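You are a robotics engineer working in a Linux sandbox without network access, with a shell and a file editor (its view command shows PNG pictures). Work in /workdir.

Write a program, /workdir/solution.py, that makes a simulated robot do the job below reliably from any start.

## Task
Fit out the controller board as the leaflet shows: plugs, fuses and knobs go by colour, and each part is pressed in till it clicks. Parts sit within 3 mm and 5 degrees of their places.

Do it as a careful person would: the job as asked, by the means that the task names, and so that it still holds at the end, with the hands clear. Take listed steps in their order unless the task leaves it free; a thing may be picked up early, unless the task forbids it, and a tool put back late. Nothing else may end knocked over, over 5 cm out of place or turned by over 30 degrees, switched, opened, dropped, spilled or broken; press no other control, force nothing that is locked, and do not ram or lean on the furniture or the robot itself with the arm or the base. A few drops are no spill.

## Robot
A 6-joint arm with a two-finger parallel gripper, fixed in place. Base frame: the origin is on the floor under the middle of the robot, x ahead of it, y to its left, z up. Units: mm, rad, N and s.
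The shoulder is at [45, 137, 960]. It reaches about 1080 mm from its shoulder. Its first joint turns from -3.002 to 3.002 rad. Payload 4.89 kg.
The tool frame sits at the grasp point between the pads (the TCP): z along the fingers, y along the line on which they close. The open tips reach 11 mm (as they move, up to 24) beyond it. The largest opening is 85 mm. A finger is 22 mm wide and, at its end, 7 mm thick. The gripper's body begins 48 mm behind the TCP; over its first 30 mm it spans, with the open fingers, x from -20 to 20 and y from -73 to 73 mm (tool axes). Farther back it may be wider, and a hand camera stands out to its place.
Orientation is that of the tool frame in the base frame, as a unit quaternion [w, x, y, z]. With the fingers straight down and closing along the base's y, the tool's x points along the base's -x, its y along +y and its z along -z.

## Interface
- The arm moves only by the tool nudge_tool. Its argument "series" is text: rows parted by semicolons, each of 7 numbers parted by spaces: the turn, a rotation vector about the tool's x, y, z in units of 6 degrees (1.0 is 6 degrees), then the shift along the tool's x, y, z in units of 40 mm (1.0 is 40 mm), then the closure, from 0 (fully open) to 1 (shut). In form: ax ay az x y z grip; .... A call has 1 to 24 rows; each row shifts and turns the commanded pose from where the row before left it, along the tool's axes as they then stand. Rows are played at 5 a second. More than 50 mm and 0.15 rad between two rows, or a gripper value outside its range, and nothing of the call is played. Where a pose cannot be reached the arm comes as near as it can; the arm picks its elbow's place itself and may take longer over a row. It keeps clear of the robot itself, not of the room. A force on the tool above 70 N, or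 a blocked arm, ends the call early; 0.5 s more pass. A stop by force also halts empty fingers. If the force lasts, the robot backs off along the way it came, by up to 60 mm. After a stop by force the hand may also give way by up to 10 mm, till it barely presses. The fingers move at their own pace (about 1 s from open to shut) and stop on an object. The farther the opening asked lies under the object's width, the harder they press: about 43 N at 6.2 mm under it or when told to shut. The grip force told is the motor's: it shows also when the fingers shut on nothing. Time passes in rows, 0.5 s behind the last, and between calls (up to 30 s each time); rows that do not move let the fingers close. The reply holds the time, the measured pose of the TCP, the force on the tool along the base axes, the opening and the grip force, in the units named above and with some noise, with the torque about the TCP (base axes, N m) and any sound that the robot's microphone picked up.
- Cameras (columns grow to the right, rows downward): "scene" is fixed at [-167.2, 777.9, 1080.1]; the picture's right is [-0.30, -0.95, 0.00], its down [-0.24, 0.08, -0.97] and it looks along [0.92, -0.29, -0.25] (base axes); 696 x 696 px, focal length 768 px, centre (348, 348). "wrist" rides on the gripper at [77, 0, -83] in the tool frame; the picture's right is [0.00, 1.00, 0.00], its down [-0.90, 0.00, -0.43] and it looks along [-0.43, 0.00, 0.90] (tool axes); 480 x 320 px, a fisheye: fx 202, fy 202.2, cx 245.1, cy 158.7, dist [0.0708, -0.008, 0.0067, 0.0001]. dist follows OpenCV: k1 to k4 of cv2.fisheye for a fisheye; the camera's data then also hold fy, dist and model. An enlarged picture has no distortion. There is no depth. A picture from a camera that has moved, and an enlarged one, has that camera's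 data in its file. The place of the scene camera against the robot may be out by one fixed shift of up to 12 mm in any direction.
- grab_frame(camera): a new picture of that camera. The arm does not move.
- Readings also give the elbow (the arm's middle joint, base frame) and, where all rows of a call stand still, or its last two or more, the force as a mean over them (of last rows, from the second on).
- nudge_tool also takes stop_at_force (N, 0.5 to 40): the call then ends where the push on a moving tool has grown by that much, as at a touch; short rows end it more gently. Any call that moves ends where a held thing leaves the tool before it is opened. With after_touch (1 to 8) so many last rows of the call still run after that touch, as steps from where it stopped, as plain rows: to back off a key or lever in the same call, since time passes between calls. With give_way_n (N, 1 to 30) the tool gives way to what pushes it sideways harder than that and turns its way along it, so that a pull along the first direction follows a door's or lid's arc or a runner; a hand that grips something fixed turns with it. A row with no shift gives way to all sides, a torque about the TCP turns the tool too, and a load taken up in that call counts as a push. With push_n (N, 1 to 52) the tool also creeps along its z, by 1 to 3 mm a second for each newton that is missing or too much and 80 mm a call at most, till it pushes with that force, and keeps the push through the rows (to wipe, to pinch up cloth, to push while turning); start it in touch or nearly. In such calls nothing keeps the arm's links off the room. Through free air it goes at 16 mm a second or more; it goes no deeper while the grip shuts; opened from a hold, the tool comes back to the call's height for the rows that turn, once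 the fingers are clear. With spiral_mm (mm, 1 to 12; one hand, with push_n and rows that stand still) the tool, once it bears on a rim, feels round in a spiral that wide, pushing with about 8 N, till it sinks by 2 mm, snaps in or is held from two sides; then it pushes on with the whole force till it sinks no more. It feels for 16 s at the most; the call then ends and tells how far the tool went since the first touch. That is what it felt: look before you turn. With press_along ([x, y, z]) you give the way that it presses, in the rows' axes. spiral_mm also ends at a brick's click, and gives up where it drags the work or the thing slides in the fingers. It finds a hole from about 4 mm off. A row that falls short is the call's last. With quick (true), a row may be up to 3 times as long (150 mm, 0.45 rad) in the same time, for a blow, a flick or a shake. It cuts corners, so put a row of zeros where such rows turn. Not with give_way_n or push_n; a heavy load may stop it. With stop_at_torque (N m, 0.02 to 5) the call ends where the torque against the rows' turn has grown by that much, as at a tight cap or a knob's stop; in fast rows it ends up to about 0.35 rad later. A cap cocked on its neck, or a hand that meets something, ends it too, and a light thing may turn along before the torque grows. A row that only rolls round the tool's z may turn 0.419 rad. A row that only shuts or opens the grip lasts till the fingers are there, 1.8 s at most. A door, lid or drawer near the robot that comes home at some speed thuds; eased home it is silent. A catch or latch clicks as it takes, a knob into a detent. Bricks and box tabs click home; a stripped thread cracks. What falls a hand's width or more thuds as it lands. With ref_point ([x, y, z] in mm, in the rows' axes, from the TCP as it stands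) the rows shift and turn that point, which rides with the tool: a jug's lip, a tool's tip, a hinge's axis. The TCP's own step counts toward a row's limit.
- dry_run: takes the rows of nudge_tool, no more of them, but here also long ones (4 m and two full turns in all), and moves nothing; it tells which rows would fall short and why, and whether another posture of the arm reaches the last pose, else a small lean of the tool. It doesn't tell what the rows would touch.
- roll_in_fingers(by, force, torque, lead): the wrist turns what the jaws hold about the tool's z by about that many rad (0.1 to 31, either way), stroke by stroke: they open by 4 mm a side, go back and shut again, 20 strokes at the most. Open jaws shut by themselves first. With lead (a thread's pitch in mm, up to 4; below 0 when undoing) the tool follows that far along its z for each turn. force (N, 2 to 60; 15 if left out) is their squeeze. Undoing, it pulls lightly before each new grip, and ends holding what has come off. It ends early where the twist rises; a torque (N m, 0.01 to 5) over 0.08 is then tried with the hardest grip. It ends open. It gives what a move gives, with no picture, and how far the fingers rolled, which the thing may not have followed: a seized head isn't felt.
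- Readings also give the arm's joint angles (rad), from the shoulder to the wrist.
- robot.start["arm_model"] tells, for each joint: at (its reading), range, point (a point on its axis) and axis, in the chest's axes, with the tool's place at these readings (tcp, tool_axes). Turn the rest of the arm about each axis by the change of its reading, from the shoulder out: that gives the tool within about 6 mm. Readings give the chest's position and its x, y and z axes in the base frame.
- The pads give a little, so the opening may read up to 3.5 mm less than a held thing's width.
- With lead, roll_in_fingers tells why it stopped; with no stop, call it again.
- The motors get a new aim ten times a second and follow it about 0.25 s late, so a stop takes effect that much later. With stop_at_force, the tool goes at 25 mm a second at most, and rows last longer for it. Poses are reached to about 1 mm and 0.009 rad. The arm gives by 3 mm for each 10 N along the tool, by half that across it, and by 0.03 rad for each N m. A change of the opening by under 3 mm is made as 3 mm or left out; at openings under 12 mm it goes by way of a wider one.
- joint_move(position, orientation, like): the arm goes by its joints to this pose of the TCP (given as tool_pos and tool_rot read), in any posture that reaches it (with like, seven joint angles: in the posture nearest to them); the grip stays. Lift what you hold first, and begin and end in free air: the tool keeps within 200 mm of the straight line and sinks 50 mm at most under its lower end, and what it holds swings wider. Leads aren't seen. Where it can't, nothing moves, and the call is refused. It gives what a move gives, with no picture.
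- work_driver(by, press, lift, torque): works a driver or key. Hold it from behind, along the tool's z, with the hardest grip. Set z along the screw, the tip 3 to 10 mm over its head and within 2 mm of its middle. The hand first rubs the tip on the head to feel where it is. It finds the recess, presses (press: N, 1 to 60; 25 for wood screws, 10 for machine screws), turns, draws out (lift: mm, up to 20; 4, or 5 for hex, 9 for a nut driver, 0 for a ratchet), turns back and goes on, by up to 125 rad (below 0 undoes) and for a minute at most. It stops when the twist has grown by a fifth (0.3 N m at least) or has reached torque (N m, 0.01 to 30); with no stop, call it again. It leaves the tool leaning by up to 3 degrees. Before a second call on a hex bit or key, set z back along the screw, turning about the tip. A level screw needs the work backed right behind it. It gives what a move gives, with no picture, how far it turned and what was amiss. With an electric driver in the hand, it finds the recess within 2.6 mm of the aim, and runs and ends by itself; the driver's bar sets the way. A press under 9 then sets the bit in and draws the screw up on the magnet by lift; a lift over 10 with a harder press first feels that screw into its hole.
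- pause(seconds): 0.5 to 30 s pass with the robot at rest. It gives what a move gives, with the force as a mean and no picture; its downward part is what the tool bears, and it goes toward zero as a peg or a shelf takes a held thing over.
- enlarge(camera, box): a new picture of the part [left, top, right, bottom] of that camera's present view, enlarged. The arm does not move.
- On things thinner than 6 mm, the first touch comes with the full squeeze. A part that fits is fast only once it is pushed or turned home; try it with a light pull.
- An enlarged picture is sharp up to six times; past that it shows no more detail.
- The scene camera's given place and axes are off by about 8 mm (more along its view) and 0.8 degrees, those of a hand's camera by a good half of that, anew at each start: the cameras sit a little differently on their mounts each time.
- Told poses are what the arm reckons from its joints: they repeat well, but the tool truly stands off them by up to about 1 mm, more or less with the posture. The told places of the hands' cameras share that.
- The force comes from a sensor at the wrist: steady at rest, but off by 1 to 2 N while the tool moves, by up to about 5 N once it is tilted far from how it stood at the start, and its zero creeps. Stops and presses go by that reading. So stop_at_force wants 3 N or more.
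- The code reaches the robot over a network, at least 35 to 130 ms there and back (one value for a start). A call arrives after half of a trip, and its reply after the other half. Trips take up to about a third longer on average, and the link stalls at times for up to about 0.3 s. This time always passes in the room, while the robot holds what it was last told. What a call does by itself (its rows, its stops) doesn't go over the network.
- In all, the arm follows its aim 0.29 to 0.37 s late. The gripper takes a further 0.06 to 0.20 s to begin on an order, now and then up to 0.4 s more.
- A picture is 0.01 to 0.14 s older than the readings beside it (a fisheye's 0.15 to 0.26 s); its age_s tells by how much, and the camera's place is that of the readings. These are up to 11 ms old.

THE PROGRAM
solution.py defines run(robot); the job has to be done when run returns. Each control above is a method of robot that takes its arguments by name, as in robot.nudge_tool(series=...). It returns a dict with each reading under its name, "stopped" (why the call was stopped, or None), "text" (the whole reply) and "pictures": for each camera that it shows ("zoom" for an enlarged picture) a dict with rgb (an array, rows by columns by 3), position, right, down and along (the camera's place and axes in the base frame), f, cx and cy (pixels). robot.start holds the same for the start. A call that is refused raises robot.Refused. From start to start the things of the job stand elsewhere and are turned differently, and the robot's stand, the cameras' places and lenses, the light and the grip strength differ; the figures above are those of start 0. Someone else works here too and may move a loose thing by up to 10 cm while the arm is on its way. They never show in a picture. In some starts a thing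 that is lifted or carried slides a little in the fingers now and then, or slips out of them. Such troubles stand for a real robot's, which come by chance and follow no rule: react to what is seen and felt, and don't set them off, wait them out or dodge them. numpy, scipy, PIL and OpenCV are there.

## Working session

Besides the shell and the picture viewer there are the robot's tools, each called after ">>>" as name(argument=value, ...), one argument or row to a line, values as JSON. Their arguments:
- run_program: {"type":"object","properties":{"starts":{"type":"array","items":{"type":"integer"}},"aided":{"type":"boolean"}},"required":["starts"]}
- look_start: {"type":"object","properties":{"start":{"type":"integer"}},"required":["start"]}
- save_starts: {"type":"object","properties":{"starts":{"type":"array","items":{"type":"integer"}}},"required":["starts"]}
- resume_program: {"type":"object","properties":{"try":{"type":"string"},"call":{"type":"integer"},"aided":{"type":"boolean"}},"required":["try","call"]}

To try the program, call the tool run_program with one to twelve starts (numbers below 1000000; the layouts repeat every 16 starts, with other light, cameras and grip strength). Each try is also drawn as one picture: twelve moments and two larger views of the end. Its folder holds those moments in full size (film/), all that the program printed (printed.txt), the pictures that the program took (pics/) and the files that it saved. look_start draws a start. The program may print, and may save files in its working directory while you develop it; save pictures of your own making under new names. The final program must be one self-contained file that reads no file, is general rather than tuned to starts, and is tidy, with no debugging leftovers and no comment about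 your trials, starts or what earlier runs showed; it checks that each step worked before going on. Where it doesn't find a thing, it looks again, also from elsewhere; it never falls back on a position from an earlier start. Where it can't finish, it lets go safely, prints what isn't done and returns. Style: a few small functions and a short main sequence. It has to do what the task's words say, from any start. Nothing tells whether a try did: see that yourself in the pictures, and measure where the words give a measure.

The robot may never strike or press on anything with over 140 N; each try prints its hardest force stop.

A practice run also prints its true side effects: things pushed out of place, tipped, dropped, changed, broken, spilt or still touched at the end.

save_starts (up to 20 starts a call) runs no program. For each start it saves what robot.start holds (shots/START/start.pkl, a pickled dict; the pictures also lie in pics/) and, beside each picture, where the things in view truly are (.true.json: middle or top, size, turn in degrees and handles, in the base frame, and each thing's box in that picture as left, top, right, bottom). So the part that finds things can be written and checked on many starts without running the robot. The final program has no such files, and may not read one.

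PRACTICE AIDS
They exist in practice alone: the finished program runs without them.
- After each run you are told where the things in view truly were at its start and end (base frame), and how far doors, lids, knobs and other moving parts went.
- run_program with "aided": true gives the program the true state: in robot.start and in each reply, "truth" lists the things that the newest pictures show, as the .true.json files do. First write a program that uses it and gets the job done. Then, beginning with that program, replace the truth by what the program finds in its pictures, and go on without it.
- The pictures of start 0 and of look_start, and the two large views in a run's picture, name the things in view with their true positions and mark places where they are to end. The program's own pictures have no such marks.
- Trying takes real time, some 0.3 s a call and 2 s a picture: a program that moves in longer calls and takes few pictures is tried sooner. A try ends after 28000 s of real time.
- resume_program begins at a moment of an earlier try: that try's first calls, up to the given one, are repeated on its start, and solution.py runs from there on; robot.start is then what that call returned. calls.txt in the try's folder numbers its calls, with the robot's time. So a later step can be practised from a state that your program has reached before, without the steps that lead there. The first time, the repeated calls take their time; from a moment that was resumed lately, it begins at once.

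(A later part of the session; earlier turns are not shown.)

```bash
cd /workdir; ls; ls dev dev/src; wc -l dev/src/*.py; grep -E "found|inspect [a-z]|move |TROUBLE|gripped|in hand|touch|pressed|height [a-z]|shove|raised at" runs/026_start246/log.txt | cut -c1-220 | tail -150
```

```text
dev
pics
runs
shots
solution.py
start0
dev:
__pycache__
ba.py
base.py
build.py
cam.py
close0.pkl
close1.pkl
data.py
dims.py
exp1.py
fitdev.py
found0.pkl
found1.pkl
he0.npy
hold.py
kv.py
lab.py
meas.py
meas2.py
mont.py
poses0.pkl
prof.py
ref.py
ref0.pkl
ref1.pkl
rp.py
show.py
sock.py
solution_021.py
solution_v6.py
solution_v8.py
solution_v9.py
src
src_v1
src_v2
src_v3
src_v4
src_v5
src_v6
src_v7
src_v8
src_v9
stats.py
t_close.py
t_cross.py
t_find.py
t_first.py
t_hand.py
t_hand2.py
t_hand3.py
t_hand4.py
t_plan.py
t_seat.py
t_spread.py
v1.py
v2.py
v3.py
v4.py
v5.py
xbase.py
xdrop.py
xproud.py
xupset.py

dev/src:
00_doc.py
10_geom.py
20_things.py
25_view.py
27_find.py
30_hand.py
40_cell.py
45_survey.py
50_plan.py
60_act.py
90_run.py
    6 dev/src/00_doc.py
  138 dev/src/10_geom.py
  140 dev/src/20_things.py
  136 dev/src/25_view.py
  145 dev/src/27_find.py
  135 dev/src/30_hand.py
   87 dev/src/40_cell.py
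  129 dev/src/45_survey.py
  202 dev/src/50_plan.py
  231 dev/src/60_act.py
   90 dev/src/90_run.py
 1439 total
 689.4 move white relay (0.95, True, 22, array([-48.,   6.,  23.]), [39, 35], -0.6)
 703.3 gripped 22.0 [ 0.01 -0.02  0.07 -0.    0.    0.01]
 709.1 in hand [0.7] [ 0.45  0.31  0.31 -0.03  0.11 -0.03]
 712.0 touch [ 0.38 -0.49  8.75]
 719.9 pressed [ 0.23 -0.64 -2.25] 1
 728.8 height white relay 0.89 [ 0.11 -0.05 -0.21] 
 744.4 inspect white relay [-215. -117.   10.] 1194 0.74 [ 0.18 -1.63 -0.01 -0.    0.01 -0.  ]
 744.4 move white relay (0.82, True, 22, array([-84.,   6.,  23.]), [65, 25], -0.4)
 758.7 gripped 22.0 [-0.17 -0.4   0.15 -0.   -0.    0.  ]
 767.0 in hand [0.9] [-0.49 -1.01  0.85 -0.2  -0.06  0.01]
 770.7 touch [-0.08  0.21  7.3 ]
 774.9 pressed [ 0.06 -0.35 -1.  ] 1
 784.4 height white relay 0.86 [ 0.04 -0.32 -0.04] 
 800.1 inspect purple card [307.  25.  13.] 1606 0.75 [ 0.13 -2.31  0.36 -0.1  -0.   -0.01]
 800.1 move purple card (0.31, False, 42, array([154., -39.,  14.]), [0, 0], -0.0)
 818.9 gripped 42.0 [-0.08  0.58  0.02 -0.01 -0.   -0.  ]
 852.5 inspect purple card [154. -58.  13.] 1788 0.72 [ 0.58 -0.4  -0.18 -0.   -0.    0.  ]
 852.5 move purple card (0.76, True, 42, array([80., 24., 24.]), [50, 40], 0.6)
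 870.5 gripped 42.0 [ 0.14  0.21 -0.04 -0.01 -0.    0.  ]
 879.4 in hand [0.87] [-0.49 -0.28 -0.22 -0.04  0.06  0.46]
 883.2 touch [-0.35  0.6   5.  ]
 887.0 pressed [-0.   -0.04 -1.2 ] 1
 898.9 height purple card 0.79 [-0.2   0.44  0.25] 
 912.7 inspect purple card [256. -34.  13.] 1647 0.74 [-0.01 -0.24  0.09 -0.   -0.   -0.  ]
 912.7 move purple card (0.27, False, 42, array([246., -17.,  14.]), [0, 0], -0.0)
 929.7 gripped 42.0 [-0.05  0.39  0.1  -0.    0.01 -0.  ]
 961.9 inspect purple card [246. -37.  13.] 1765 0.75 [ 0.65 -0.22  0.02 -0.   -0.   -0.  ]
 961.9 move purple card (0.65, True, 42, array([ 80., -12.,  24.]), [50, 40], 0.6)
 979.3 gripped 42.0 [ 0.28 -0.07  0.98  0.   -0.   -0.  ]
 988.3 in hand [0.86] [-0.78 -0.72 -0.41 -0.23 -0.05 -0.3 ]
 991.9 touch [0.42 0.34 5.7 ]
 995.9 pressed [ 0.42  0.05 -1.2 ] 1
1006.8 height purple card 0.9 [0.23 0.36 0.01] 
1018.5 inspect red fuse [-220.  -62.   17.] 472 0.78 [ 0.23 -0.19 -0.4  -0.02 -0.    3.14]
1018.5 move red fuse (0.09, True, 6, array([-88., -46.,  24.]), [1, 0], 0.0)
1035.8 gripped 5.9 [ 0.09 -0.55  1.07  0.    0.   -0.  ]
1044.6 in hand [0.7] [-1.24 -0.23  0.81 -0.01 -0.03 -0.  ]
1048.3 touch [0.24 0.1  6.57]
1054.4 pressed [0.24 0.38 0.17] 1
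1064.6 height red fuse 0.85 [ 0.28 -0.12  0.46] 
1079.7 inspect blue fuse [-159.  -94.    9.] 663 0.79 [ 0.09 -0.13  0.2  -0.02 -0.01 -0.01]
1079.7 move blue fuse (0.76, False, 19, array([ -78., -123.,    4.]), [0, 0], 0.0)
1095.5 gripped 19.1 [-0.46  0.22 -0.38  0.01  0.   -0.01]
1128.0 inspect blue fuse [ -70. -128.    2.] 666 0.77 [ 0.38  0.13  1.86 -0.    0.   -0.03]
1128.0 move blue fuse (0.82, False, 19, array([ -54., -123.,    4.]), [2, 0], -0.0)
1145.0 gripped 19.1 [0.56 0.11 0.94 0.   0.01 0.  ]
1175.1 inspect blue fuse [ -62. -128.    3.] 615 0.79 [ 0.28  0.06 -0.85  0.02 -0.    0.01]
1175.1 move blue fuse (2.09, True, 19, array([-56., -46.,  24.]), [61, 30], -0.5)
1196.9 gripped 19.1 [-0.94  0.42  0.1  -0.   -0.01  0.01]
1205.4 in hand [0.71] [-0.62 -0.45  0.81 -0.03 -0.01 -0.  ]
1208.5 touch [-0.11 -0.2   8.21]
1215.1 pressed [-0.19 -0.7  -0.79] 1
1224.2 height blue fuse 0.86 [ 0.   -0.43  0.68] 
1238.8 inspect yellow fuse [-340.  -61.    3.] 604 0.78 [-0.69 -0.01  0.42 -0.    0.01 -0.01]
1238.8 move yellow fuse (1.34, False, 19, array([ -96., -123.,    4.]), [3, 0], -0.0)
1258.3 gripped 19.1 [ 0.01 -0.24  0.08  0.   -0.   -0.  ]
1285.3 inspect yellow fuse [ -88. -128.    3.] 581 0.7 [ 0.11 -0.48 -0.18 -0.    0.    3.1 ]
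1285.3 move yellow fuse (0.85, False, 19, array([ -72., -123.,    4.]), [3, 0], -0.0)
1299.9 gripped 19.1 [-0.09 -0.02  0.51  0.   -0.   -0.  ]
1329.6 inspect yellow fuse [ -80. -128.    3.] 588 0.8 [ 0.25 -0.19 -1.35  0.   -0.    0.03]
1329.6 move yellow fuse (2.27, True, 19, array([-24., -46.,  24.]), [60, 30], -0.5)
1351.6 gripped 19.1 [-0.11  0.47 -0.06  0.    0.   -0.  ]
1360.4 in hand [0.73] [-0.52 -0.27  0.79 -0.05 -0.03 -0.02]
1363.7 touch [-0.15  0.24  8.11]
1370.4 pressed [ 0.2  -0.68 -1.39] 1
1378.7 height yellow fuse 0.86 [-0.07 -0.02  0.28] 
1391.6 inspect red knob [305. -57.  15.] 874 0.65 [ 0.55 -0.57 -1.26  0.02 -0.09 -1.95]
1391.6 move red knob (0.14, True, 20, array([ 14., -48.,  29.]), [0, 0], -0.0)
1407.4 gripped 19.1 [-0.37  0.59  0.46 -0.    0.01  0.01]
1412.2 in hand [0.81] [ 0.48  0.26  0.45  0.19 -0.04  0.  ]
1416.7 touch [-0.2   0.1   1.69]
1423.0 pressed [ 0.44  1.02 -4.11] 1
1433.0 height red knob 0.81 [0.09 0.02 0.08] 
1445.0 inspect white knob [ 171. -113.   10.] 421 0.28 [-8.35  1.11  8.5   0.09  1.61 -0.13]
1464.8 found white knob [251.  66.  27.] 350
1482.9 inspect white knob [251.  66.  27.] 244 0.31 [-0.74 -0.72 -0.41 -0.07  0.28 -0.04]
1550.5 found white knob [-412.  106.   15.] 136
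1571.9 inspect white knob [-412.  106.   15.] 110 0.19 [-2.47  1.25  6.59  2.73  0.14  0.45]
1584.2 found white knob [-279.  241.   15.] 85
1598.9 inspect white knob [-279.  241.   15.] 217 0.35 [ 7.5   1.92  2.85 -2.18 -1.98  0.36]
1665.8 found white knob [201. 109.  22.] 198
1691.1 inspect white knob [201. 109.  22.] 443 0.41 [-5.88  1.4  22.25  0.54  3.05 -0.24]
1691.1 move white knob (0.23, True, 20, array([ 50., -48.,  29.]), [42, 35], 0.6)
1699.3    raised at take < handle < advance < fit < run
1699.3 TROUBLE white knob the part has moved
1717.6 inspect white knob [195. 116.  21.] 251 0.34 [ 3.08 -9.16  3.99  2.18 -2.24  0.04]
1737.5 found white knob [ 57. -46.  55.] 348
1766.5 inspect white knob [ 57. -46.  55.] 74 0.23 [  3.46  -1.06 -27.17   0.06  -0.19   1.03]
1835.8 found white knob [103. 109.  13.] 188
1866.0 inspect white knob [103. 109.  13.] 223 0.36 [-2.44  6.05 13.11 -0.19 -0.01 -0.18]
1881.4 found white knob [ 45. -40.  56.] 258
1903.1 inspect white knob [ 45. -40.  56.] 218 0.28 [  0.     8.92 -27.88   0.11   0.03  -1.83]
1973.4 found white knob [-415.   97.   23.] 249
2002.3 inspect white knob [-415.   97.   23.] 306 0.29 [ -1.17 -15.96   0.22  -0.11   0.28   2.32]
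2014.0 found white knob [-241.  111.   19.] 139
2032.7 inspect white knob [-241.  111.   19.] 29 0.21 [ -0.96 -13.33  16.83  -0.24  -3.03  -0.14]
2102.6 found white knob [-445.  106.   16.] 125
2138.1 inspect white knob [-445.  106.   16.] -999 0.21 [-4.83  8.45  0.41  1.36  0.29 -0.01]
2146.3 found white knob [-356.  231.   24.] 113
2160.3    raised at travel < look < inspect < advance < fit
2160.3 TROUBLE white knob stopped in row 12: the arm was blocked (forearm on something outside); the commanded pose is now the measured one
2173.5 inspect white knob [-356.  231.   24.] 112 0.24 [11.61  4.77 21.99 -3.07  0.52 -0.21]
2240.4 found white knob [-278.  253.   28.] 124
2272.7 inspect white knob [-278.  253.   28.] -999 0.32 [19.33 -5.6   1.57  0.11  0.14 -0.46]
2285.0 found white knob [-158.  215.   28.] 151
2313.8 inspect white knob [-158.  215.   28.] 173 0.26 [-12.66   1.1    0.36  -0.02  -0.04   2.59]
2381.4 found white knob [-421.   98.   11.] 266
2413.3 inspect white knob [-421.   98.   11.] 226 0.17 [-4.81  2.45 -5.31  0.9   0.41  0.76]
2425.4 found white knob [-165.  204.   24.] 116
2454.4 inspect blue knob [195. -24.  13.] 723 0.49 [ 0.79  0.05  1.23  0.   -0.04  0.99]
2454.4 move blue knob (0.12, True, 20, array([ 86., -48.,  29.]), [0, 0], -0.0)
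2468.8 gripped 19.6 [-0.08 -0.21  0.7  -0.    0.01  0.  ]
2472.7 in hand [0.77] [ 0.48 -0.18  0.5   0.05  0.06 -0.  ]
2477.3 touch [ 0.11 -0.    1.03]
2483.8 pressed [ 0.04  1.48 -5.07] 1
2494.4 height blue knob 0.77 [ 0.   -0.16  0.33] 
2512.6 inspect white knob [-165.  204.   24.] 131 0.28 [  9.78  22.94 -12.97   0.58  -0.15   0.46]
2530.5 found white knob [-100.   12.   51.] 263
2560.9 inspect white knob [-100.   12.   51.] 84 0.18 [-6.29  8.37  9.98  2.73 -0.16  0.03]
2628.1 found white knob [260.  17.  25.] 267
2658.9 inspect white knob [260.  17.  25.] 1 0.23 [-3.62  8.53 -4.43  0.32  0.13 -1.53]
2680.2 found white knob [236.  14.  32.] 242
2704.7 inspect white knob [236.  14.  32.] 45 0.25 [ 12.74 -11.93  -2.74   0.21  -0.06  -2.16]
2773.3 found white knob [-378.  232.   30.] 199
2803.2 inspect white knob [-378.  232.   30.] 343 0.41 [15.81 -7.94 -2.6   0.18  0.02  0.48]
2803.2 move white knob None
2808.2    raised at travel < shove < handle < advance < fit
2808.2 TROUBLE white knob there is no way there
2821.7 inspect white knob [-387.  238.   15.] 183 0.38 [ 5.92 -4.19 -0.34 -0.08 -0.08 -0.13]
2829.1 found white knob [-386.  229.   18.] 35
2849.7 inspect white knob [-386.  229.   18.] 243 0.25 [ 1.52  7.8  -8.87  0.12  0.08  0.01]
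2916.5 found white knob [-415.  234.   25.] 201
2946.7 inspect white knob [-415.  234.   25.] 234 0.32 [ 2.36 16.22 15.79  2.94 -1.08  0.01]
2953.8 found white knob [-431.  236.   18.] 158
2970.4 inspect white knob [-431.  236.   18.] 201 0.32 [-1.39  6.71  1.31  0.03 -0.1  -1.59]
3037.9 found white knob [155. 109.  12.] 203
3069.2 inspect white knob [155. 109.  12.] 170 0.27 [-2.32 -1.59  1.8   0.03 -0.17  1.88]
3086.9 found white knob [284. 106.  16.] 176
3112.3 inspect white knob [284. 106.  16.] 267 0.36 [ 0.12 -0.89  1.74  0.23  0.02  0.48]
3180.2 found white knob [309. 160.  21.] 188
3207.8 inspect white knob [309. 160.  21.] 99 0.25 [-4.65 -8.08  7.83 -0.98 -1.32 -0.89]
3217.3 found white knob [296. 200.  24.] 129
3231.7 inspect white knob [296. 200.  24.] 170 0.16 [ -2.75 -22.92  -3.23  -1.27  -1.05  -1.17]
3299.6 found white knob [-390.  229.   35.] 222
3327.2 inspect white knob [-390.  229.   35.] 188 0.3 [-15.29   8.47  15.22   2.68   1.19   0.09]
3336.9 found white knob [-241.  243.   12.] 116
3350.2 inspect white knob [-241.  243.   12.] 141 0.3 [ 2.2  -0.57 10.11 -1.49 -2.6   0.53]
3417.8 found white knob [-105.  143.   15.] 182
3452.5 inspect white knob [-105.  143.   15.] 162 0.27 [  6.2  -10.61  18.39  -1.55  -2.21  -0.79]
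3476.3 found white knob [96. 63. 42.] 195
```

```bash
cd /workdir/dev/src; cat 00_doc.py 10_geom.py 20_things.py 25_view.py 27_find.py
```

```text
"""Fits out the controller board: plugs, transformer, relays, cards, fuses and knobs, in the leaflet's order.

The board and the parts are found by laying their outlines over the hand camera's pictures. Each part is looked at
from close by, gripped so that the fingers have room at both ends of the move, looked at again in the fingers over
its socket, and pressed in until it clicks. A part that has moved or was dropped is searched for and taken afresh.
"""
import copy
import functools
from itertools import compress, islice, product, takewhile

import cv2
import numpy as np
from scipy.spatial.transform import Rotation

inv, norm = np.linalg.inv, np.linalg.norm
X, Y, Z = np.eye(3)


# ---------------------------------------------------------------- poses (4 x 4 matrices, mm)

def pose(rot=np.eye(3), at=(0, 0, 0)):
    rot, at = np.asarray(rot, float), np.asarray(at, float)
    out = np.zeros(np.broadcast_shapes(rot.shape[:-2], at.shape[:-1]) + (4, 4))
    out[..., :3, :3], out[..., :3, 3], out[..., 3, 3] = rot, at, 1
    return out


def shift(*at):
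    return pose(at=at)


def raised(T, height):
    return shift(0, 0, height) @ T


def turn(axis, degrees):
    return pose(Rotation.from_rotvec(np.multiply.outer(np.radians(degrees), axis)).as_matrix())


def step(vector):
    """The pose given by a shift and a rotation vector."""
    return pose(Rotation.from_rotvec(vector[..., 3:]).as_matrix(), vector[..., :3])


def unstep(T):
    return np.concatenate([T[..., :3, 3], Rotation.from_matrix(T[..., :3, :3]).as_rotvec()], -1)


def moved(T, points):
    return points @ np.swapaxes(T[..., :3, :3], -1, -2) + (T[..., None, :3, 3] if T.ndim > 2 else T[:3, 3])


def spaced(low, high, gap):
    """Middles of equal pieces, about gap long."""
    count = max(1, round((high - low) / gap))
    return low + (np.arange(count) + 0.5) * (high - low) / count


# ---------------------------------------------------------------- shapes

class Solid:
    """An upright prism: a box (size x, y) or a cylinder (size is its diameter), from z = low to high.
    One that is not exact only stands for the bulk of something more intricate."""

    def __init__(self, size, low, high, at=(0, 0), colour=None, exact=True):
        self.round, self.colour, self.low, self.high, self.exact = np.isscalar(size), colour, low, high, exact
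        half = np.ones(2) * size / 2
        angles = np.arange(20) * np.pi / 10
        ring = np.c_[np.cos(angles), np.sin(angles)] if self.round else [(1, 1), (-1, 1), (-1, -1), (1, -1)]
        self.ring = np.c_[ring * half + at, np.zeros(len(ring))]
        self.sides = np.roll(self.ring, -1, 0) - self.ring
        self.normals = np.cross(self.sides, Z) / norm(self.sides, axis=1)[:, None]
        walls = np.c_[self.normals, -(self.normals * self.ring).sum(1)]
        self.planes = np.r_[walls, [[0, 0, 1, -high], [0, 0, -1, low]]]
        self.corners = np.r_[self.ring + low * Z, self.ring + high * Z]
        self.middle, self.half = np.r_[at, (low + high) / 2], np.r_[half, (high - low) / 2]

    def edges(self, gap):
        """Rows: a point, its edge's direction, both faces' normals, whether it shows only in outline, and exact."""
        for i, (corner, side, normal) in enumerate(zip(self.ring, self.sides, self.normals)):
            length = norm(side)
            for z, face in ((self.low, -Z), (self.high, Z))[int(self.low == self.high):]:
                for s in spaced(0, length, gap):
                    yield np.r_[corner + side * s / length + z * Z, side / length, normal, face, 0, self.exact]
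            if self.high - self.low > gap:
                for z in spaced(self.low, self.high, gap):
                    yield np.r_[corner + z * Z, Z, normal, self.normals[i - 1], self.round, self.exact]

    def skin(self, gap):
        """Rows: a point of the surface and its normal times the area that it stands for."""
        rim, heights = self.ring[::2] if self.round else self.ring, spaced(self.low, self.high, gap)
        for corner, side in zip(rim, np.roll(rim, -1, 0) - rim):
            shares = spaced(0, norm(side), gap) / norm(side)
            area = np.cross(side, Z) * (self.high - self.low) / len(shares) / len(heights)
            yield from (np.r_[corner + side * s + z * Z, area] for s in shares for z in heights)
        xs, ys = (spaced(-h, h, gap) for h in self.half[:2])
        area = 4 * self.half[0] * self.half[1] / len(xs) / len(ys)
        for x, y, side in product(xs, ys, (-1, 1)):
            if not self.round or np.hypot(x, y) < self.half[0]:
                yield np.r_[self.middle + (x, y, side * self.half[2]), side * area * Z]


class Shape:
    """A rigid thing made of solids."""

    def __init__(self, solids, gap=1.5):
        self.solids, self.gap = solids, gap
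        self.planes = np.concatenate([s.planes for s in solids])
        self.firsts = np.cumsum([0] + [len(s.planes) for s in solids[:-1]])
        self.middles, self.halves = np.array([s.middle for s in solids]), np.array([s.half for s in solids])
        low, high = (self.middles - self.halves).min(0), (self.middles + self.halves).max(0)
        self.middle, self.size = (low + high) / 2, high - low
        self.edges = np.array([edge for s in solids for edge in s.edges(gap)])
        self.edges = self.edges[self.depth(self.edges[:, :3]) < 0.05]
        self.points = self.edges[:, :3]
        self.exposed = self.depth(self.points + 0.3 * (self.edges[:, 6:9] + self.edges[:, 9:12])) < -0.05
        skins = [(s.colour, np.array(list(s.skin(4)))) for s in solids if s.colour]
        self.skins = [(colour, skin[self.depth(skin[:, :3] + 0.01 * skin[:, 3:]) < 0]) for colour, skin in skins]

    def with_edges(self, kept=True):
        """The same shape with only those of these edges that are exact."""
        other = copy.copy(self)
        other.edges = self.edges[kept & (self.edges[:, 13] > 0)]
        return other

    def depth(self, points):
        """How far points lie inside."""
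        return -np.maximum.reduceat(points @ self.planes[:, :3].T + self.planes[:, 3], self.firsts, 1).min(1)

    def hides(self, points, eye):
        """Whether the shape stands between points and an eye."""
        height = points @ self.planes[:, :3].T + self.planes[:, 3] + 0.1
        slope = (eye - points) @ self.planes[:, :3].T + 1e-9
        enter = np.maximum.reduceat(np.where(slope < 0, -height / slope, 0), self.firsts, 1)
        leave = np.minimum.reduceat(np.where(slope > 0, -height / slope, 1), self.firsts, 1)
        return (np.maximum(enter, 0) < leave).any(1)

    def outline(self, eye):
        """Points and directions of the edges that show from an eye."""
        e = self.edges
        first, second = (((eye - e[:, :3]) * e[:, i:i + 3]).sum(1) > 0 for i in (6, 9))
        e = e[np.where(e[:, 12] > 0, first != second, first | second)]
        e = e[~self.hides(e[:, :3], eye)]
        return e[:, :3], e[:, 3:6]
# ---------------------------------------------------------------- the kit
# Work frame: on the table under the board's middle, x along the board toward the knobs, y toward the leaflet.
# A part's frame: at the middle of its foot, z up as it sits on the board, x along its socket.

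MAT, PCB = 6, 22  # heights over the table


def on_board(points):
    return (abs(points[..., :2]) < (114, 79)).all(-1)


def on_table(points):
    return ((points[..., :2] > (-446, -194)) & (points[..., :2] < (374, 254))).all(-1)


def row(size, base, height, xs, ys, colour=None):
    return [Solid(size, base, base + height, at, colour) for at in product(xs, ys)]


def plug(colour, width, poles):
    xs = (np.arange(poles) - (poles - 1) / 2) * 7.6
    return [Solid((width, 13.6), 8, 21.7, colour=colour), Solid((width - 3, 6.8), 0, 8, colour=colour),
            *row((4.2, 4.2), 21.7, 0, xs, (0,))]


def relay(colour):
    return [Solid((21.9, 16.7), 4, 29, colour=colour), *row((1.7, 0.7), 0, 4, (-7, 0, 7), (-5.5, 5.5))]


def fuse(colour):
    return [Solid((18.7, 5.2), 6.6, 17.4, colour=colour), Solid((19.2, 5.8), 17.4, 19.1, colour=colour),
            *row((5.1, 0.8), 0, 6.6, (-4.7, 4.7), (0,), "grey")]


def transformer(colour):
    return [Solid((29.7, 29.7), 4, 21, colour="black"), Solid(26, 23.5, 26, colour=colour, exact=False),
            Solid(21, 26, 28.5, colour=colour, exact=False),
            *(Solid((2, 2), 0, 4, at, exact=False) for at in product((-11.5, 11.5), repeat=2))]


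def card(colour):
    return [Solid((42, 1.6), 8, 38, colour=colour), Solid((34, 1.6), 0, 8),
            Solid((24, 13.6), 9, 35, colour="grey", exact=False)]


def knob(colour):
    return [Solid(19.6, 0, 14.7, colour=colour), Solid(17.4, 14.7, 16, colour=colour), Solid(6.4, -0.15, 0)]


class Part:
    """One of the things to be fitted: its shape, its seat on the board, and its pose if that is known."""

    def __init__(self, kind, colour, x, y, z, *sizes):
        self.kind, self.colour, self.name = kind, colour, f"{colour} {kind.__name__}"
        self.shape, self.rough = (Shape(kind(colour, *sizes), gap) for gap in (1.2, 3.5))
        self.seat, self.pose, self.done = shift(x, y, PCB + z), None, False
        self.mishaps, self.shifts, self.presses = 0, 0, 0  # how often it gave trouble, was laid aside, pressed on top
        self.searches, self.balks = 0, 0  # searches since it was last seen, and failed grips since it was last moved
        self.lost, self.misses = None, []  # a place to search round, and those where it was looked at in vain
        # The turns after which it fits as before, and those after which it only looks as before.
        self.spins = turn(Z, np.arange(0, 360, 30 if kind is knob else 180))
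        self.looks = turn(Z, np.arange(0, 360, 90)) if kind is transformer else self.spins
        # How far it slides in by itself (the height left, at most), and a push that makes it click.
        self.entry, self.force = {knob: (5.5, 26), transformer: (2.3, 35), fuse: (11, 24)}.get(kind, (11, 28))

    @property
    def middle(self):
        return moved(self.pose, self.shape.middle)

    @property
    def sunk(self):
        """Whether it has dropped all the way into its socket."""
        off = (inv(self.seat) @ self.pose)[:3]
        return norm(off[:2, 3]) < 2 and off[2, 3] < 2.4 and off[2, 2] > 0.99


def kit():
    """The parts in the leaflet's order, with their seats."""
    return [Part(plug, "green", -80, 55, 1, 16.1, 2), Part(plug, "orange", -34, 55, 1, 23.6, 3),
            Part(plug, "blue", 16, 55, 1, 23.6, 3), Part(plug, "grey", 70, 55, 1, 31.3, 4),
            Part(transformer, "copper", 27, 6, 0.4),
            *(Part(relay, "white", x, 6, 0.4) for x in (-12, -48, -84)),
            *(Part(card, "purple", 80, y, 1) for y in (24, -12)),
            *(Part(fuse, colour, x, -46, 1) for colour, x in (("red", -88), ("blue", -56), ("yellow", -24))),
            *(Part(knob, colour, x, -48, 6) for colour, x in (("red", 14), ("white", 50), ("blue", 86)))]


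def plug_sockets(base, xs, y, more=0):
    return [Solid((width + more, 12.1 + more), base, base + 8.8, (x, y)) for width, x in zip((18.4, 26, 26, 33.6), xs)]


BOARD = Shape([Solid((214, 144), PCB - 1.6, PCB), *plug_sockets(PCB, (-80, -34, 16, 70), 55),
               *row((27.3, 22.3), PCB, 10.3, (-84, -48, -12), (6,)), *row((35.3, 35.3), PCB, 10.4, (27,), (6,)),
               *row((42, 7.5), PCB, 9, (80,), (24, -12)), *row((23.6, 9.8), PCB, 7.8, (-88, -56, -24), (-46,)),
               *(solid for size, height in ((26, 0), (20.8, 0), ((13, 13), 6), (6, 16))
                 for solid in row(size, PCB, height, (14, 50, 86), (-48,)))], gap=3)
FLOORS = [Solid((640, 200), 0, MAT), Solid((222, 152), MAT, PCB - 2), BOARD.solids[0],
          *row((160, 36), MAT, 3, (-221,), (0,)), *row((46, 46), MAT, 3, (165,), (55,))]
HOLDERS = [*plug_sockets(MAT, (-280, -236, -192, -148), 62, 0.7), *row((24, 10.3), MAT, 8, (-275, -220, -165), (-62,)),
           *row((44.6, 7.6), MAT, 8.8, (250,), (68, 16))]
BYSTANDERS = [Solid((1200, 110), 0, 150, (0, 355)), Solid((200, 80), 0, 16, (-498, 102))]  # power supply and pliers
LEAFLET = Shape([Solid((420, 1.5), 0, 297)], gap=4)


class Relief:
    """The height of everything on the table, in half-millimetre cells: one layer for each sideways margin."""
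    CORNER, CELLS = np.float32([-520, -260]), np.array([2000, 1200])

    def __init__(self, fixed, placed=(), margins=(0,)):
        heights = np.zeros(self.CELLS[::-1], np.float32)
        for solid, T in [*((solid, np.eye(4)) for solid in fixed), *placed]:
            cells = (moved(T, solid.corners)[:, :2] - self.CORNER) * 2
            low, high = np.clip([cells.min(0), cells.max(0) + 1], 0, self.CELLS - 1).astype(int)
            y, x = np.ogrid[low[1]:high[1] + 1, low[0]:high[0] + 1]
            top, bottom = np.inf, -np.inf
            for a, b, c, d in solid.planes @ inv(T) + (0, 0, 1e-6, 0):
                level = -(a * (x / 2 + self.CORNER[0]) + b * (y / 2 + self.CORNER[1]) + d) / c
                top, bottom = (np.minimum(top, level), bottom) if c > 0 else (top, np.maximum(bottom, level))
            patch = heights[low[1]:high[1] + 1, low[0]:high[0] + 1]
            np.maximum(patch, np.where(top >= bottom, top, 0), out=patch)
        discs = [cv2.getStructuringElement(cv2.MORPH_ELLIPSE, (round(margin * 2) * 2 + 1,) * 2) for margin in margins]
        self.layers = cv2.merge([cv2.dilate(heights, disc) for disc in discs])

    def under(self, points):
        """The heights under points, for each margin."""
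        cells = ((points[..., :2] - self.CORNER) * 2).astype(np.float32).reshape(-1, points.shape[-2], 2)
        heights = cv2.remap(self.layers, cells, None, cv2.INTER_NEAREST, borderMode=cv2.BORDER_REPLICATE)
        return heights.reshape(*points.shape[:-1], -1)

    def gaps(self, poses, points):
        """For each pose and margin, how high the points stay over the relief."""
        gaps = [np.zeros((0, *self.layers.shape[2:]))]
        for first in range(0, len(poses), 200):
            rows = poses[first:first + 200, :3].astype(np.float32).reshape(-1, 4)
            placed = (np.c_[points, np.ones(len(points))].astype(np.float32) @ rows.T).reshape(len(points), -1, 3)
            gaps.append((placed[..., 2:] - self.under(placed)).min(0))
        return np.concatenate(gaps)


FLOOR, FITTINGS = Relief(FLOORS), Relief(FLOORS + HOLDERS + BOARD.solids)
# ---------------------------------------------------------------- pictures

# Ranges of hue, saturation and value.
COLOURS = {"green": [((75, 165), (0.2, 1), (0.15, 1))],
           "orange": [((10, 42), (0.72, 1), (0.3, 1)), ((28, 43), (0.3, 1), (0.93, 1)),
                      ((29, 43), (0.42, 1), (0.82, 1))],
           "copper": [((5, 38), (0.68, 1), (0.15, 1))],
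           "yellow": [((43, 66), (0.3, 1), (0.3, 1))],
           "red": [((-25, 11), (0.35, 1), (0.15, 1))],
           "blue": [((212, 245), (0.28, 1), (0.15, 1)), ((200, 245), (0.66, 1), (0.15, 1))],
           "purple": [((250, 305), (0.2, 1), (0.15, 1))],
           "white": [((-30, 330), (0, 0.22), (0.55, 1))],
< truncated lines 297-322 >
... 0] = (hsv[..., 0] + 30) % 360 - 30
        return np.any([cv2.inRange(hsv, *np.array(box, float).T + [[-1e-4], [1e-4]]) for box in boxes], 0)

    @functools.lru_cache(40)
    def shows(self, colour):
        """Per pixel: 1 where it has the colour, -1 where it has another, 0 where it is too dark to tell."""
        lit = self.soft.max(2) ** 2 > max(min(box[2][0] for box in COLOURS[colour]), 0.15)
        verdict = np.where(self.has(COLOURS[colour]), 1, -1.0 * lit).astype(np.float32)
        return cv2.GaussianBlur(verdict * self.free, (0, 0), 1.5)

    @functools.lru_cache(12)
    def grain(self, blur):
        """Per pixel: the products xx, xy and yy of the picture's slopes, evened out and blurred."""
        x, y = (cv2.Sobel(self.soft, -1, *order) / 4 for order in ((1, 0), (0, 1)))
        products = np.stack([np.einsum("ijk,ijk->ij", a, b) for a, b in ((x, x), (x, y), (y, y))], -1)
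        products *= (self.free / (products[..., 0] + products[..., 2] + 0.05 ** 2))[..., None]
        return cv2.GaussianBlur(products, (0, 0), blur) * np.float32(np.hypot(1, blur / 1.5))

    def sees(self, point):
        """Whether a point and its surroundings are in sight."""
        at = self.pixels(inv(self.pose), point[None])
        inside = (at > 25).all() and (at < np.array(self.free.shape[::-1]) - 25).all()
        return inside and sample(self.free, at + list(product(range(-24, 25, 8), repeat=2))).mean() > 0.4

    def pixels(self, T, points):
        """Where points of a thing show; T is its pose in the camera's frame."""
        points = moved(T, points)
        return self.centre + self.f * points[..., :2] / np.maximum(points[..., 2:], 1)

    def on_level(self, pixels, height):
        """The points at a height that pixels show."""
        rays = np.c_[(pixels - self.centre) / self.f, np.ones(len(pixels))] @ self.pose[:3, :3].T
        return self.pose[:3, 3] + rays * (height - self.pose[2, 3]) / rays[:, 2:]

    def cover(self, solids, T, spared=()):
        """Leaves out what these solids hide, but for pixels in the spared ranges of colour."""
        free = np.ones_like(self.free)
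        for solid in solids:
            corners = self.pixels(inv(self.pose) @ T, solid.corners)
            hull = cv2.convexHull(np.clip(corners, -9000, 9000).astype(np.int32))
            cv2.fillConvexPoly(free, hull, 0)
            cv2.polylines(free, [hull], True, 0, 9)
        if len(spared) and not free.all():
            free |= cv2.dilate(cv2.erode(self.has(spared).astype(np.uint8), np.ones((5, 5))), np.ones((7, 7)))
        self.free &= free


def sample(image, pixels):
    flat = pixels.astype(np.float32).reshape(-1, pixels.shape[-2], 2)
    return cv2.remap(image, flat, None, cv2.INTER_LINEAR).reshape(pixels.shape[:-1] + image.shape[2:])


def match_edges(view, shape, T, reach, slide=0):
    """For the shape's visible edges: points, normals in the picture, the nearby picture edges and their strength.
    With slide, the outline as a whole is first shifted to where it fits best."""
    points, directions = shape.outline(inv(T)[:3, 3])
    if not len(points):
        return points, np.zeros((0, 2)), np.zeros((0, 2)), np.zeros(0)
    at = view.pixels(T, points)
    along = view.pixels(T, points + 0.1 * directions) - at
    along /= norm(along, axis=1, keepdims=True) + 1e-9
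    normals, offsets = along[:, ::-1] * (1, -1), np.arange(-reach - slide - 1, reach + slide + 2)
    lines = at[:, None] + normals[:, None] * offsets[:, None]
    profiles = sum(sample(view.soft, lines + along[:, None] * aside) for aside in (-2, 0, 2)) / 3
    usable = sample(view.free, lines)
    slopes = norm(profiles[:, 2:] - profiles[:, :-2], axis=2) * (usable[:, 2:] * usable[:, :-2] > 0.9)
    offsets, rows = offsets[1:-1], np.arange(len(points))
    shifts = np.array([s for s in product(range(-slide, slide + 1, 2), repeat=2) if np.hypot(*s) <= slide])
    across = np.round(shifts @ normals.T).astype(int)
    expected = across[np.minimum(slopes, 0.1)[rows, across + reach + slide].sum(1).argmax()]
    peaks = np.pad((slopes[:, 1:-1] >= slopes[:, 2:]) & (slopes[:, 1:-1] > slopes[:, :-2]), ((0, 0), (1, 1)))
    apart = (offsets - expected[:, None]) / reach
    best = (np.minimum(slopes, 0.12) * peaks * (abs(apart) < 1) * np.exp(-1.4 * apart ** 2)).argmax(1)
    before, top, after = (slopes[rows, best + i] for i in (-1, 0, 1))
    found = offsets[best] + np.clip(0.5 * (before - after) / np.minimum(before - 2 * top + after, -1e-6), -1, 1)
    strength = peaks[rows, best] * (top > 0.02) * np.minimum(top / 0.08, 1)
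    seen = usable[:, reach + slide + 1] > 0.9
    return points[seen], normals[seen], (at + normals * found[:, None])[seen], strength[seen]


def fit_edges(shape, views, place, doubt, reaches=(10, 7, 5, 4, 3, 3), slide=0):
    """The numbers x at which the shape, put at place(x, view) before each camera, lies on the pictures' edges,
    and the share of its outline that is then borne out. doubt tells how far each number may be from zero."""
    x, doubt = np.zeros(len(doubt)), np.array(doubt)
    for round_, reach in enumerate(reaches):
        matches = [match_edges(view, shape, place(x, view), reach, slide * (round_ < 2)) for view in views]

        def misses(x):
            return np.concatenate([((view.pixels(place(x, view), points) - found) * normals).sum(1)
                                   for view, (points, normals, found, _) in zip(views, matches)])

        strength, miss = np.concatenate([match[3] for match in matches]), misses(x)
        slopes = np.stack([misses(x + nudge) - miss for nudge in np.diag(doubt) * 1e-3], 1) * 1e3
        change = np.zeros(len(x))
        for softness in (reach + slide * (round_ < 2), reach / 2, reach / 4, reach / 4):
            weighted = slopes.T * (0.1 * strength / (1 + ((miss + slopes @ change) / softness) ** 2))
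            change = -np.linalg.solve(weighted @ slopes + np.eye(len(x)), weighted @ miss + x / doubt)
        x = x + change * doubt
    return x, (strength * (abs(misses(x)) < 1.5)).sum() / max(len(strength), 20)
# ---------------------------------------------------------------- finding parts

RESTS = np.array([turn(Z, yaw) @ lie for lie, span in ((turn(X, 90), 360), (turn(Y, 90), 360), (np.eye(4), 180))
                  for yaw in range(0, span, 15)])
FLIPS = np.array([np.eye(4), turn(X, 180), *turn(Z, (45, 90, 135)), *turn(Y, (90, 270)), *turn(X, (90, 270))])
TUMBLES = pose(Rotation.random(700, random_state=0).as_matrix())
RANDOM = np.random.default_rng(0)


def in_the_open(points):
    """Whether points stand out of the holders and sockets."""
    return points[..., 2] > FITTINGS.under(points)[..., 0] - 1.5


def likeness(part, views, poses, blur):
    """How well the part, at each of the poses, explains the pictures' colours and edges. blur is in mm."""
    shape, total = part.rough, 0
    edges, points = shape.edges.astype(np.float32), moved(poses, shape.points)
    ground = np.where(poses[:, 2:3, 2] > 0.97, FLOOR.under(points)[..., 0], FITTINGS.under(points)[..., 0])
    buried = (ground - points[..., 2] - 1.5).clip(0, 3).sum(1)
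    exposed = shape.exposed * in_the_open(points)
    skins = [(colour, skin.astype(np.float32), in_the_open(moved(poses, skin[:, :3]))) for colour, skin in shape.skins]
    for view in views:
        T = (inv(view.pose) @ poses).astype(np.float32)
        eyes = -(T[:, None, :3, 3] @ T[:, :3, :3])[:, 0]
        distance = norm(eyes, axis=1).mean()
        for colour, skin, bare in skins:
            facing = np.maximum(eyes @ skin[:, 3:].T - (skin[:, :3] * skin[:, 3:]).sum(1), 0) / distance
            total += (facing * bare * sample(view.shows(colour), view.pixels(T, skin[:, :3]))).sum(1)
        first, second = (eyes @ edges[:, i:i + 3].T > (edges[:, :3] * edges[:, i:i + 3]).sum(1) for i in (6, 9))
        at = view.pixels(T, edges[:, :3])
        x, y = np.moveaxis(view.pixels(T, edges[:, :3] + edges[:, 3:6]) - at, -1, 0)
        xx, xy, yy = np.moveaxis(sample(view.grain(max(1, round(blur * view.f / distance))), at), -1, 0)
        across = ((xx - yy) * (y * y - x * x) - 4 * xy * x * y) / (x * x + y * y + 1e-6)
        weight = np.where(edges[:, 12] > 0, first != second, first | second) * exposed * sample(view.free, at)
        total += 5 * shape.gap * (weight * (np.clip(across, 0, 1) - 0.25)).sum(1)
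    return total / max(len(views), 1) - 2 * shape.gap * buried - 30 * (poses[:, 2, 2] < -0.8)


def climb(part, views, poses, spread, blurs):
    """Improves each pose by trying others round it, ever nearer. Gives the poses, the best first."""
    middle = shift(*part.shape.middle)
    for round_, blur in enumerate(blurs):
        tries = RANDOM.normal(size=(len(poses), 48, 6)) * spread * 0.8 ** round_
        tries[:, 0] = 0
        near = (poses @ middle)[:, None] @ step(tries.reshape(-1, 6)).reshape(-1, 48, 4, 4) @ inv(middle)
        scores = likeness(part, views, near.reshape(-1, 4, 4), blur).reshape(-1, 48)
        best = np.take_along_axis(tries, np.argsort(-scores)[:, :5, None], 1)
        poses = poses @ middle @ step(np.average(best, 1, (4, 2, 2, 1, 1))) @ inv(middle)
    return poses[np.argsort(-likeness(part, views, poses, blurs[-1]))]


def sharpen(part, views, T, doubt=(3, 3, 3, 0.2, 0.2, 0.2)):
    """A nearby pose that lies exactly on the pictures' edges, and the share of the outline that does."""
    middle = shift(*part.shape.middle)
    shape = part.shape.with_edges(in_the_open(moved(T, part.shape.points)))
    x, share = fit_edges(shape, views, lambda x, view: inv(view.pose) @ T @ middle @ step(x) @ inv(middle),
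                         doubt, (12, 9, 7, 5, 4, 3, 3))
    return T @ middle @ step(x) @ inv(middle), share


def polish(part, views, poses):
    """The best pose near these or near their look-alikes: its likeness, the pose and its share of the outline."""
    middle, spread = shift(*part.shape.middle), np.array([2, 2, 2, 0.17, 0.17, 0.17])
    poses = climb(part, views, poses, spread, (1.5, 1.5, 1.5, 1, 1, 1))
    poses = np.r_[poses[1:4], poses[0] @ middle @ FLIPS @ inv(middle)]
    poses = climb(part, views, poses, spread * 0.8, (1.5, 1.5, 1, 1, 1, 0.6, 0.6))
    cosines = np.einsum("aij,bij->jab", poses[:, :3, :3], poses[:, :3, :3])
    alike = (cosines[2] > 0.95) & ((abs(cosines[0]) > 0.95) | (part.kind is knob))
    fits = [sharpen(part, views, T) for T in poses[~np.tril(alike, -1).any(1)][:4]]
    scores = likeness(part, views, np.array([T for T, _ in fits]), 0.3)
    return (scores.max(), *fits[scores.argmax()])


def locate(part, views, spot, least):
    """The best pose of a part near a spot, however it lies, if at least so many views show it; as polish gives it."""
    views = [view for view in views if view.sees(spot)]
    if len(views) < least:
        return -np.inf, None, 0
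    rests = RESTS @ shift(*-part.shape.middle)
    rests = pose(at=np.outer(-moved(rests, part.rough.points)[..., 2].min(1), Z)) @ rests
    floors = (PCB, PCB + 9) if on_board(spot) else (1, MAT + 1)
    offsets = pose(at=list(product((-6, 0, 6), (-6, 0, 6), floors)))
    poses = shift(*spot[:2], 0) @ offsets @ rests[:, None]
    scores = likeness(part, views, poses.reshape(-1, 4, 4), 2).reshape(poses.shape[:2])
    best = np.argsort(-scores.max(1))[:14]
    standing = [*(shift(*holder.middle[:2], MAT + 1) for holder in HOLDERS), raised(part.seat, 1), raised(part.seat, 8)]
    poses = [*poses[best, scores.argmax(1)[best]], *(T for T in standing if norm(T[:2, 3] - spot[:2]) < 14)]
    if part.pose is not None:
        poses.append(part.pose)
    if part.mishaps:
        poses.extend(tumbled(part, views, spot))
    score, T, share = polish(part, views, np.array(poses))
    return score if on_table(moved(T, part.shape.middle)) else -np.inf, T, share


def tumbled(part, views, spot):
    """The likeliest poses of a part that may have come to rest aslant, with its coloured bulk at a spot."""
    bulk = np.mean([solid.middle for solid in part.shape.solids if solid.colour == part.colour], 0)
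    poses = (pose(at=spot + np.outer((-8, 0, 8), Z))[:, None] @ TUMBLES @ shift(*-bulk)).reshape(-1, 4, 4)
    poses = poses[np.argsort(-likeness(part, views, poses, 2.5))[:30]]
    return climb(part, views, poses, np.array([3, 3, 3, 0.15, 0.15, 0.15]), (2, 2, 2))[:8]


def tint(colour, views, grid):
    """The share of the views in which points show a colour."""
    pixels = [view.pixels(inv(view.pose), grid) for view in views]
    level = sum(sample(view.shows(colour), at).clip(0) for view, at in zip(views, pixels))
    return level / np.maximum(sum(sample(view.free, at) for view, at in zip(views, pixels)), 1)


def spots(colour, views, bare):
    """Places that stand out in a colour, the clearest first. What the bare board shows does not count."""
    grid = np.stack(np.meshgrid(np.arange(-450, 390, 2.0), np.arange(-200, 260, 2.0), 0), -1)[:, :, 0]
    peaks = np.zeros(grid.shape[:2])
    for off, on in ((14, PCB + 6), (26, PCB + 16), (26, PCB + 28)):
        layer = np.dstack([grid[..., :2], np.where(on_board(grid), on, off)])
        level = (tint(colour, views, layer) - on_board(grid) * tint(colour, bare, layer)).clip(0)
        level = cv2.GaussianBlur(level, (0, 0), 3) - cv2.GaussianBlur(level, (0, 0), 10)
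        grid[level > peaks], peaks = layer[level > peaks], np.maximum(peaks, level)
    tops = (peaks == cv2.dilate(peaks, np.ones((11, 11)))) & (peaks > 0.07) & on_table(grid)
    return grid[tops][np.argsort(-peaks[tops])]


def find(parts, views, bare):
    """Gives the parts that have no pose those that the pictures bear out best, clear of the other parts."""
    wanted = [part for part in parts if part.pose is None]
    found, taken = [], [part.middle for part in parts if part.pose is not None]
    for colour in dict.fromkeys(part.colour for part in wanted):
        kinds = {part.name: part for part in wanted if part.colour == colour}
        places = [spot for spot in spots(colour, views, bare) if all(norm((spot - other)[:2]) > 10 for other in taken)]
        for spot, part in product(places[:20], kinds.values()):
            score, T, share = locate(part, views, spot, 1)
            if score > 0 and on_board(spot):
                score -= max(0, likeness(part, [view for view in bare if view.sees(spot)], T[None], 0.3)[0])
            if score > 0:
                misses = sum(norm(moved(T, part.shape.middle) - miss) < 12 for miss in part.misses)
                trust = 0.2 ** misses * min(1, 0.6 * sum(view.sees(spot) for view in views))
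                found.append((score * share * trust, T, part.name))
    for score, T, name in sorted(found, key=lambda entry: -entry[0]):
        part = next((part for part in wanted if part.name == name and part.pose is None), None)
        if part and all(norm(moved(T, part.shape.middle) - other) > 14 for other in taken):
            part.pose = T
            taken.append(part.middle)
            note("found", name, part.middle.round(), round(score))  # dev
```

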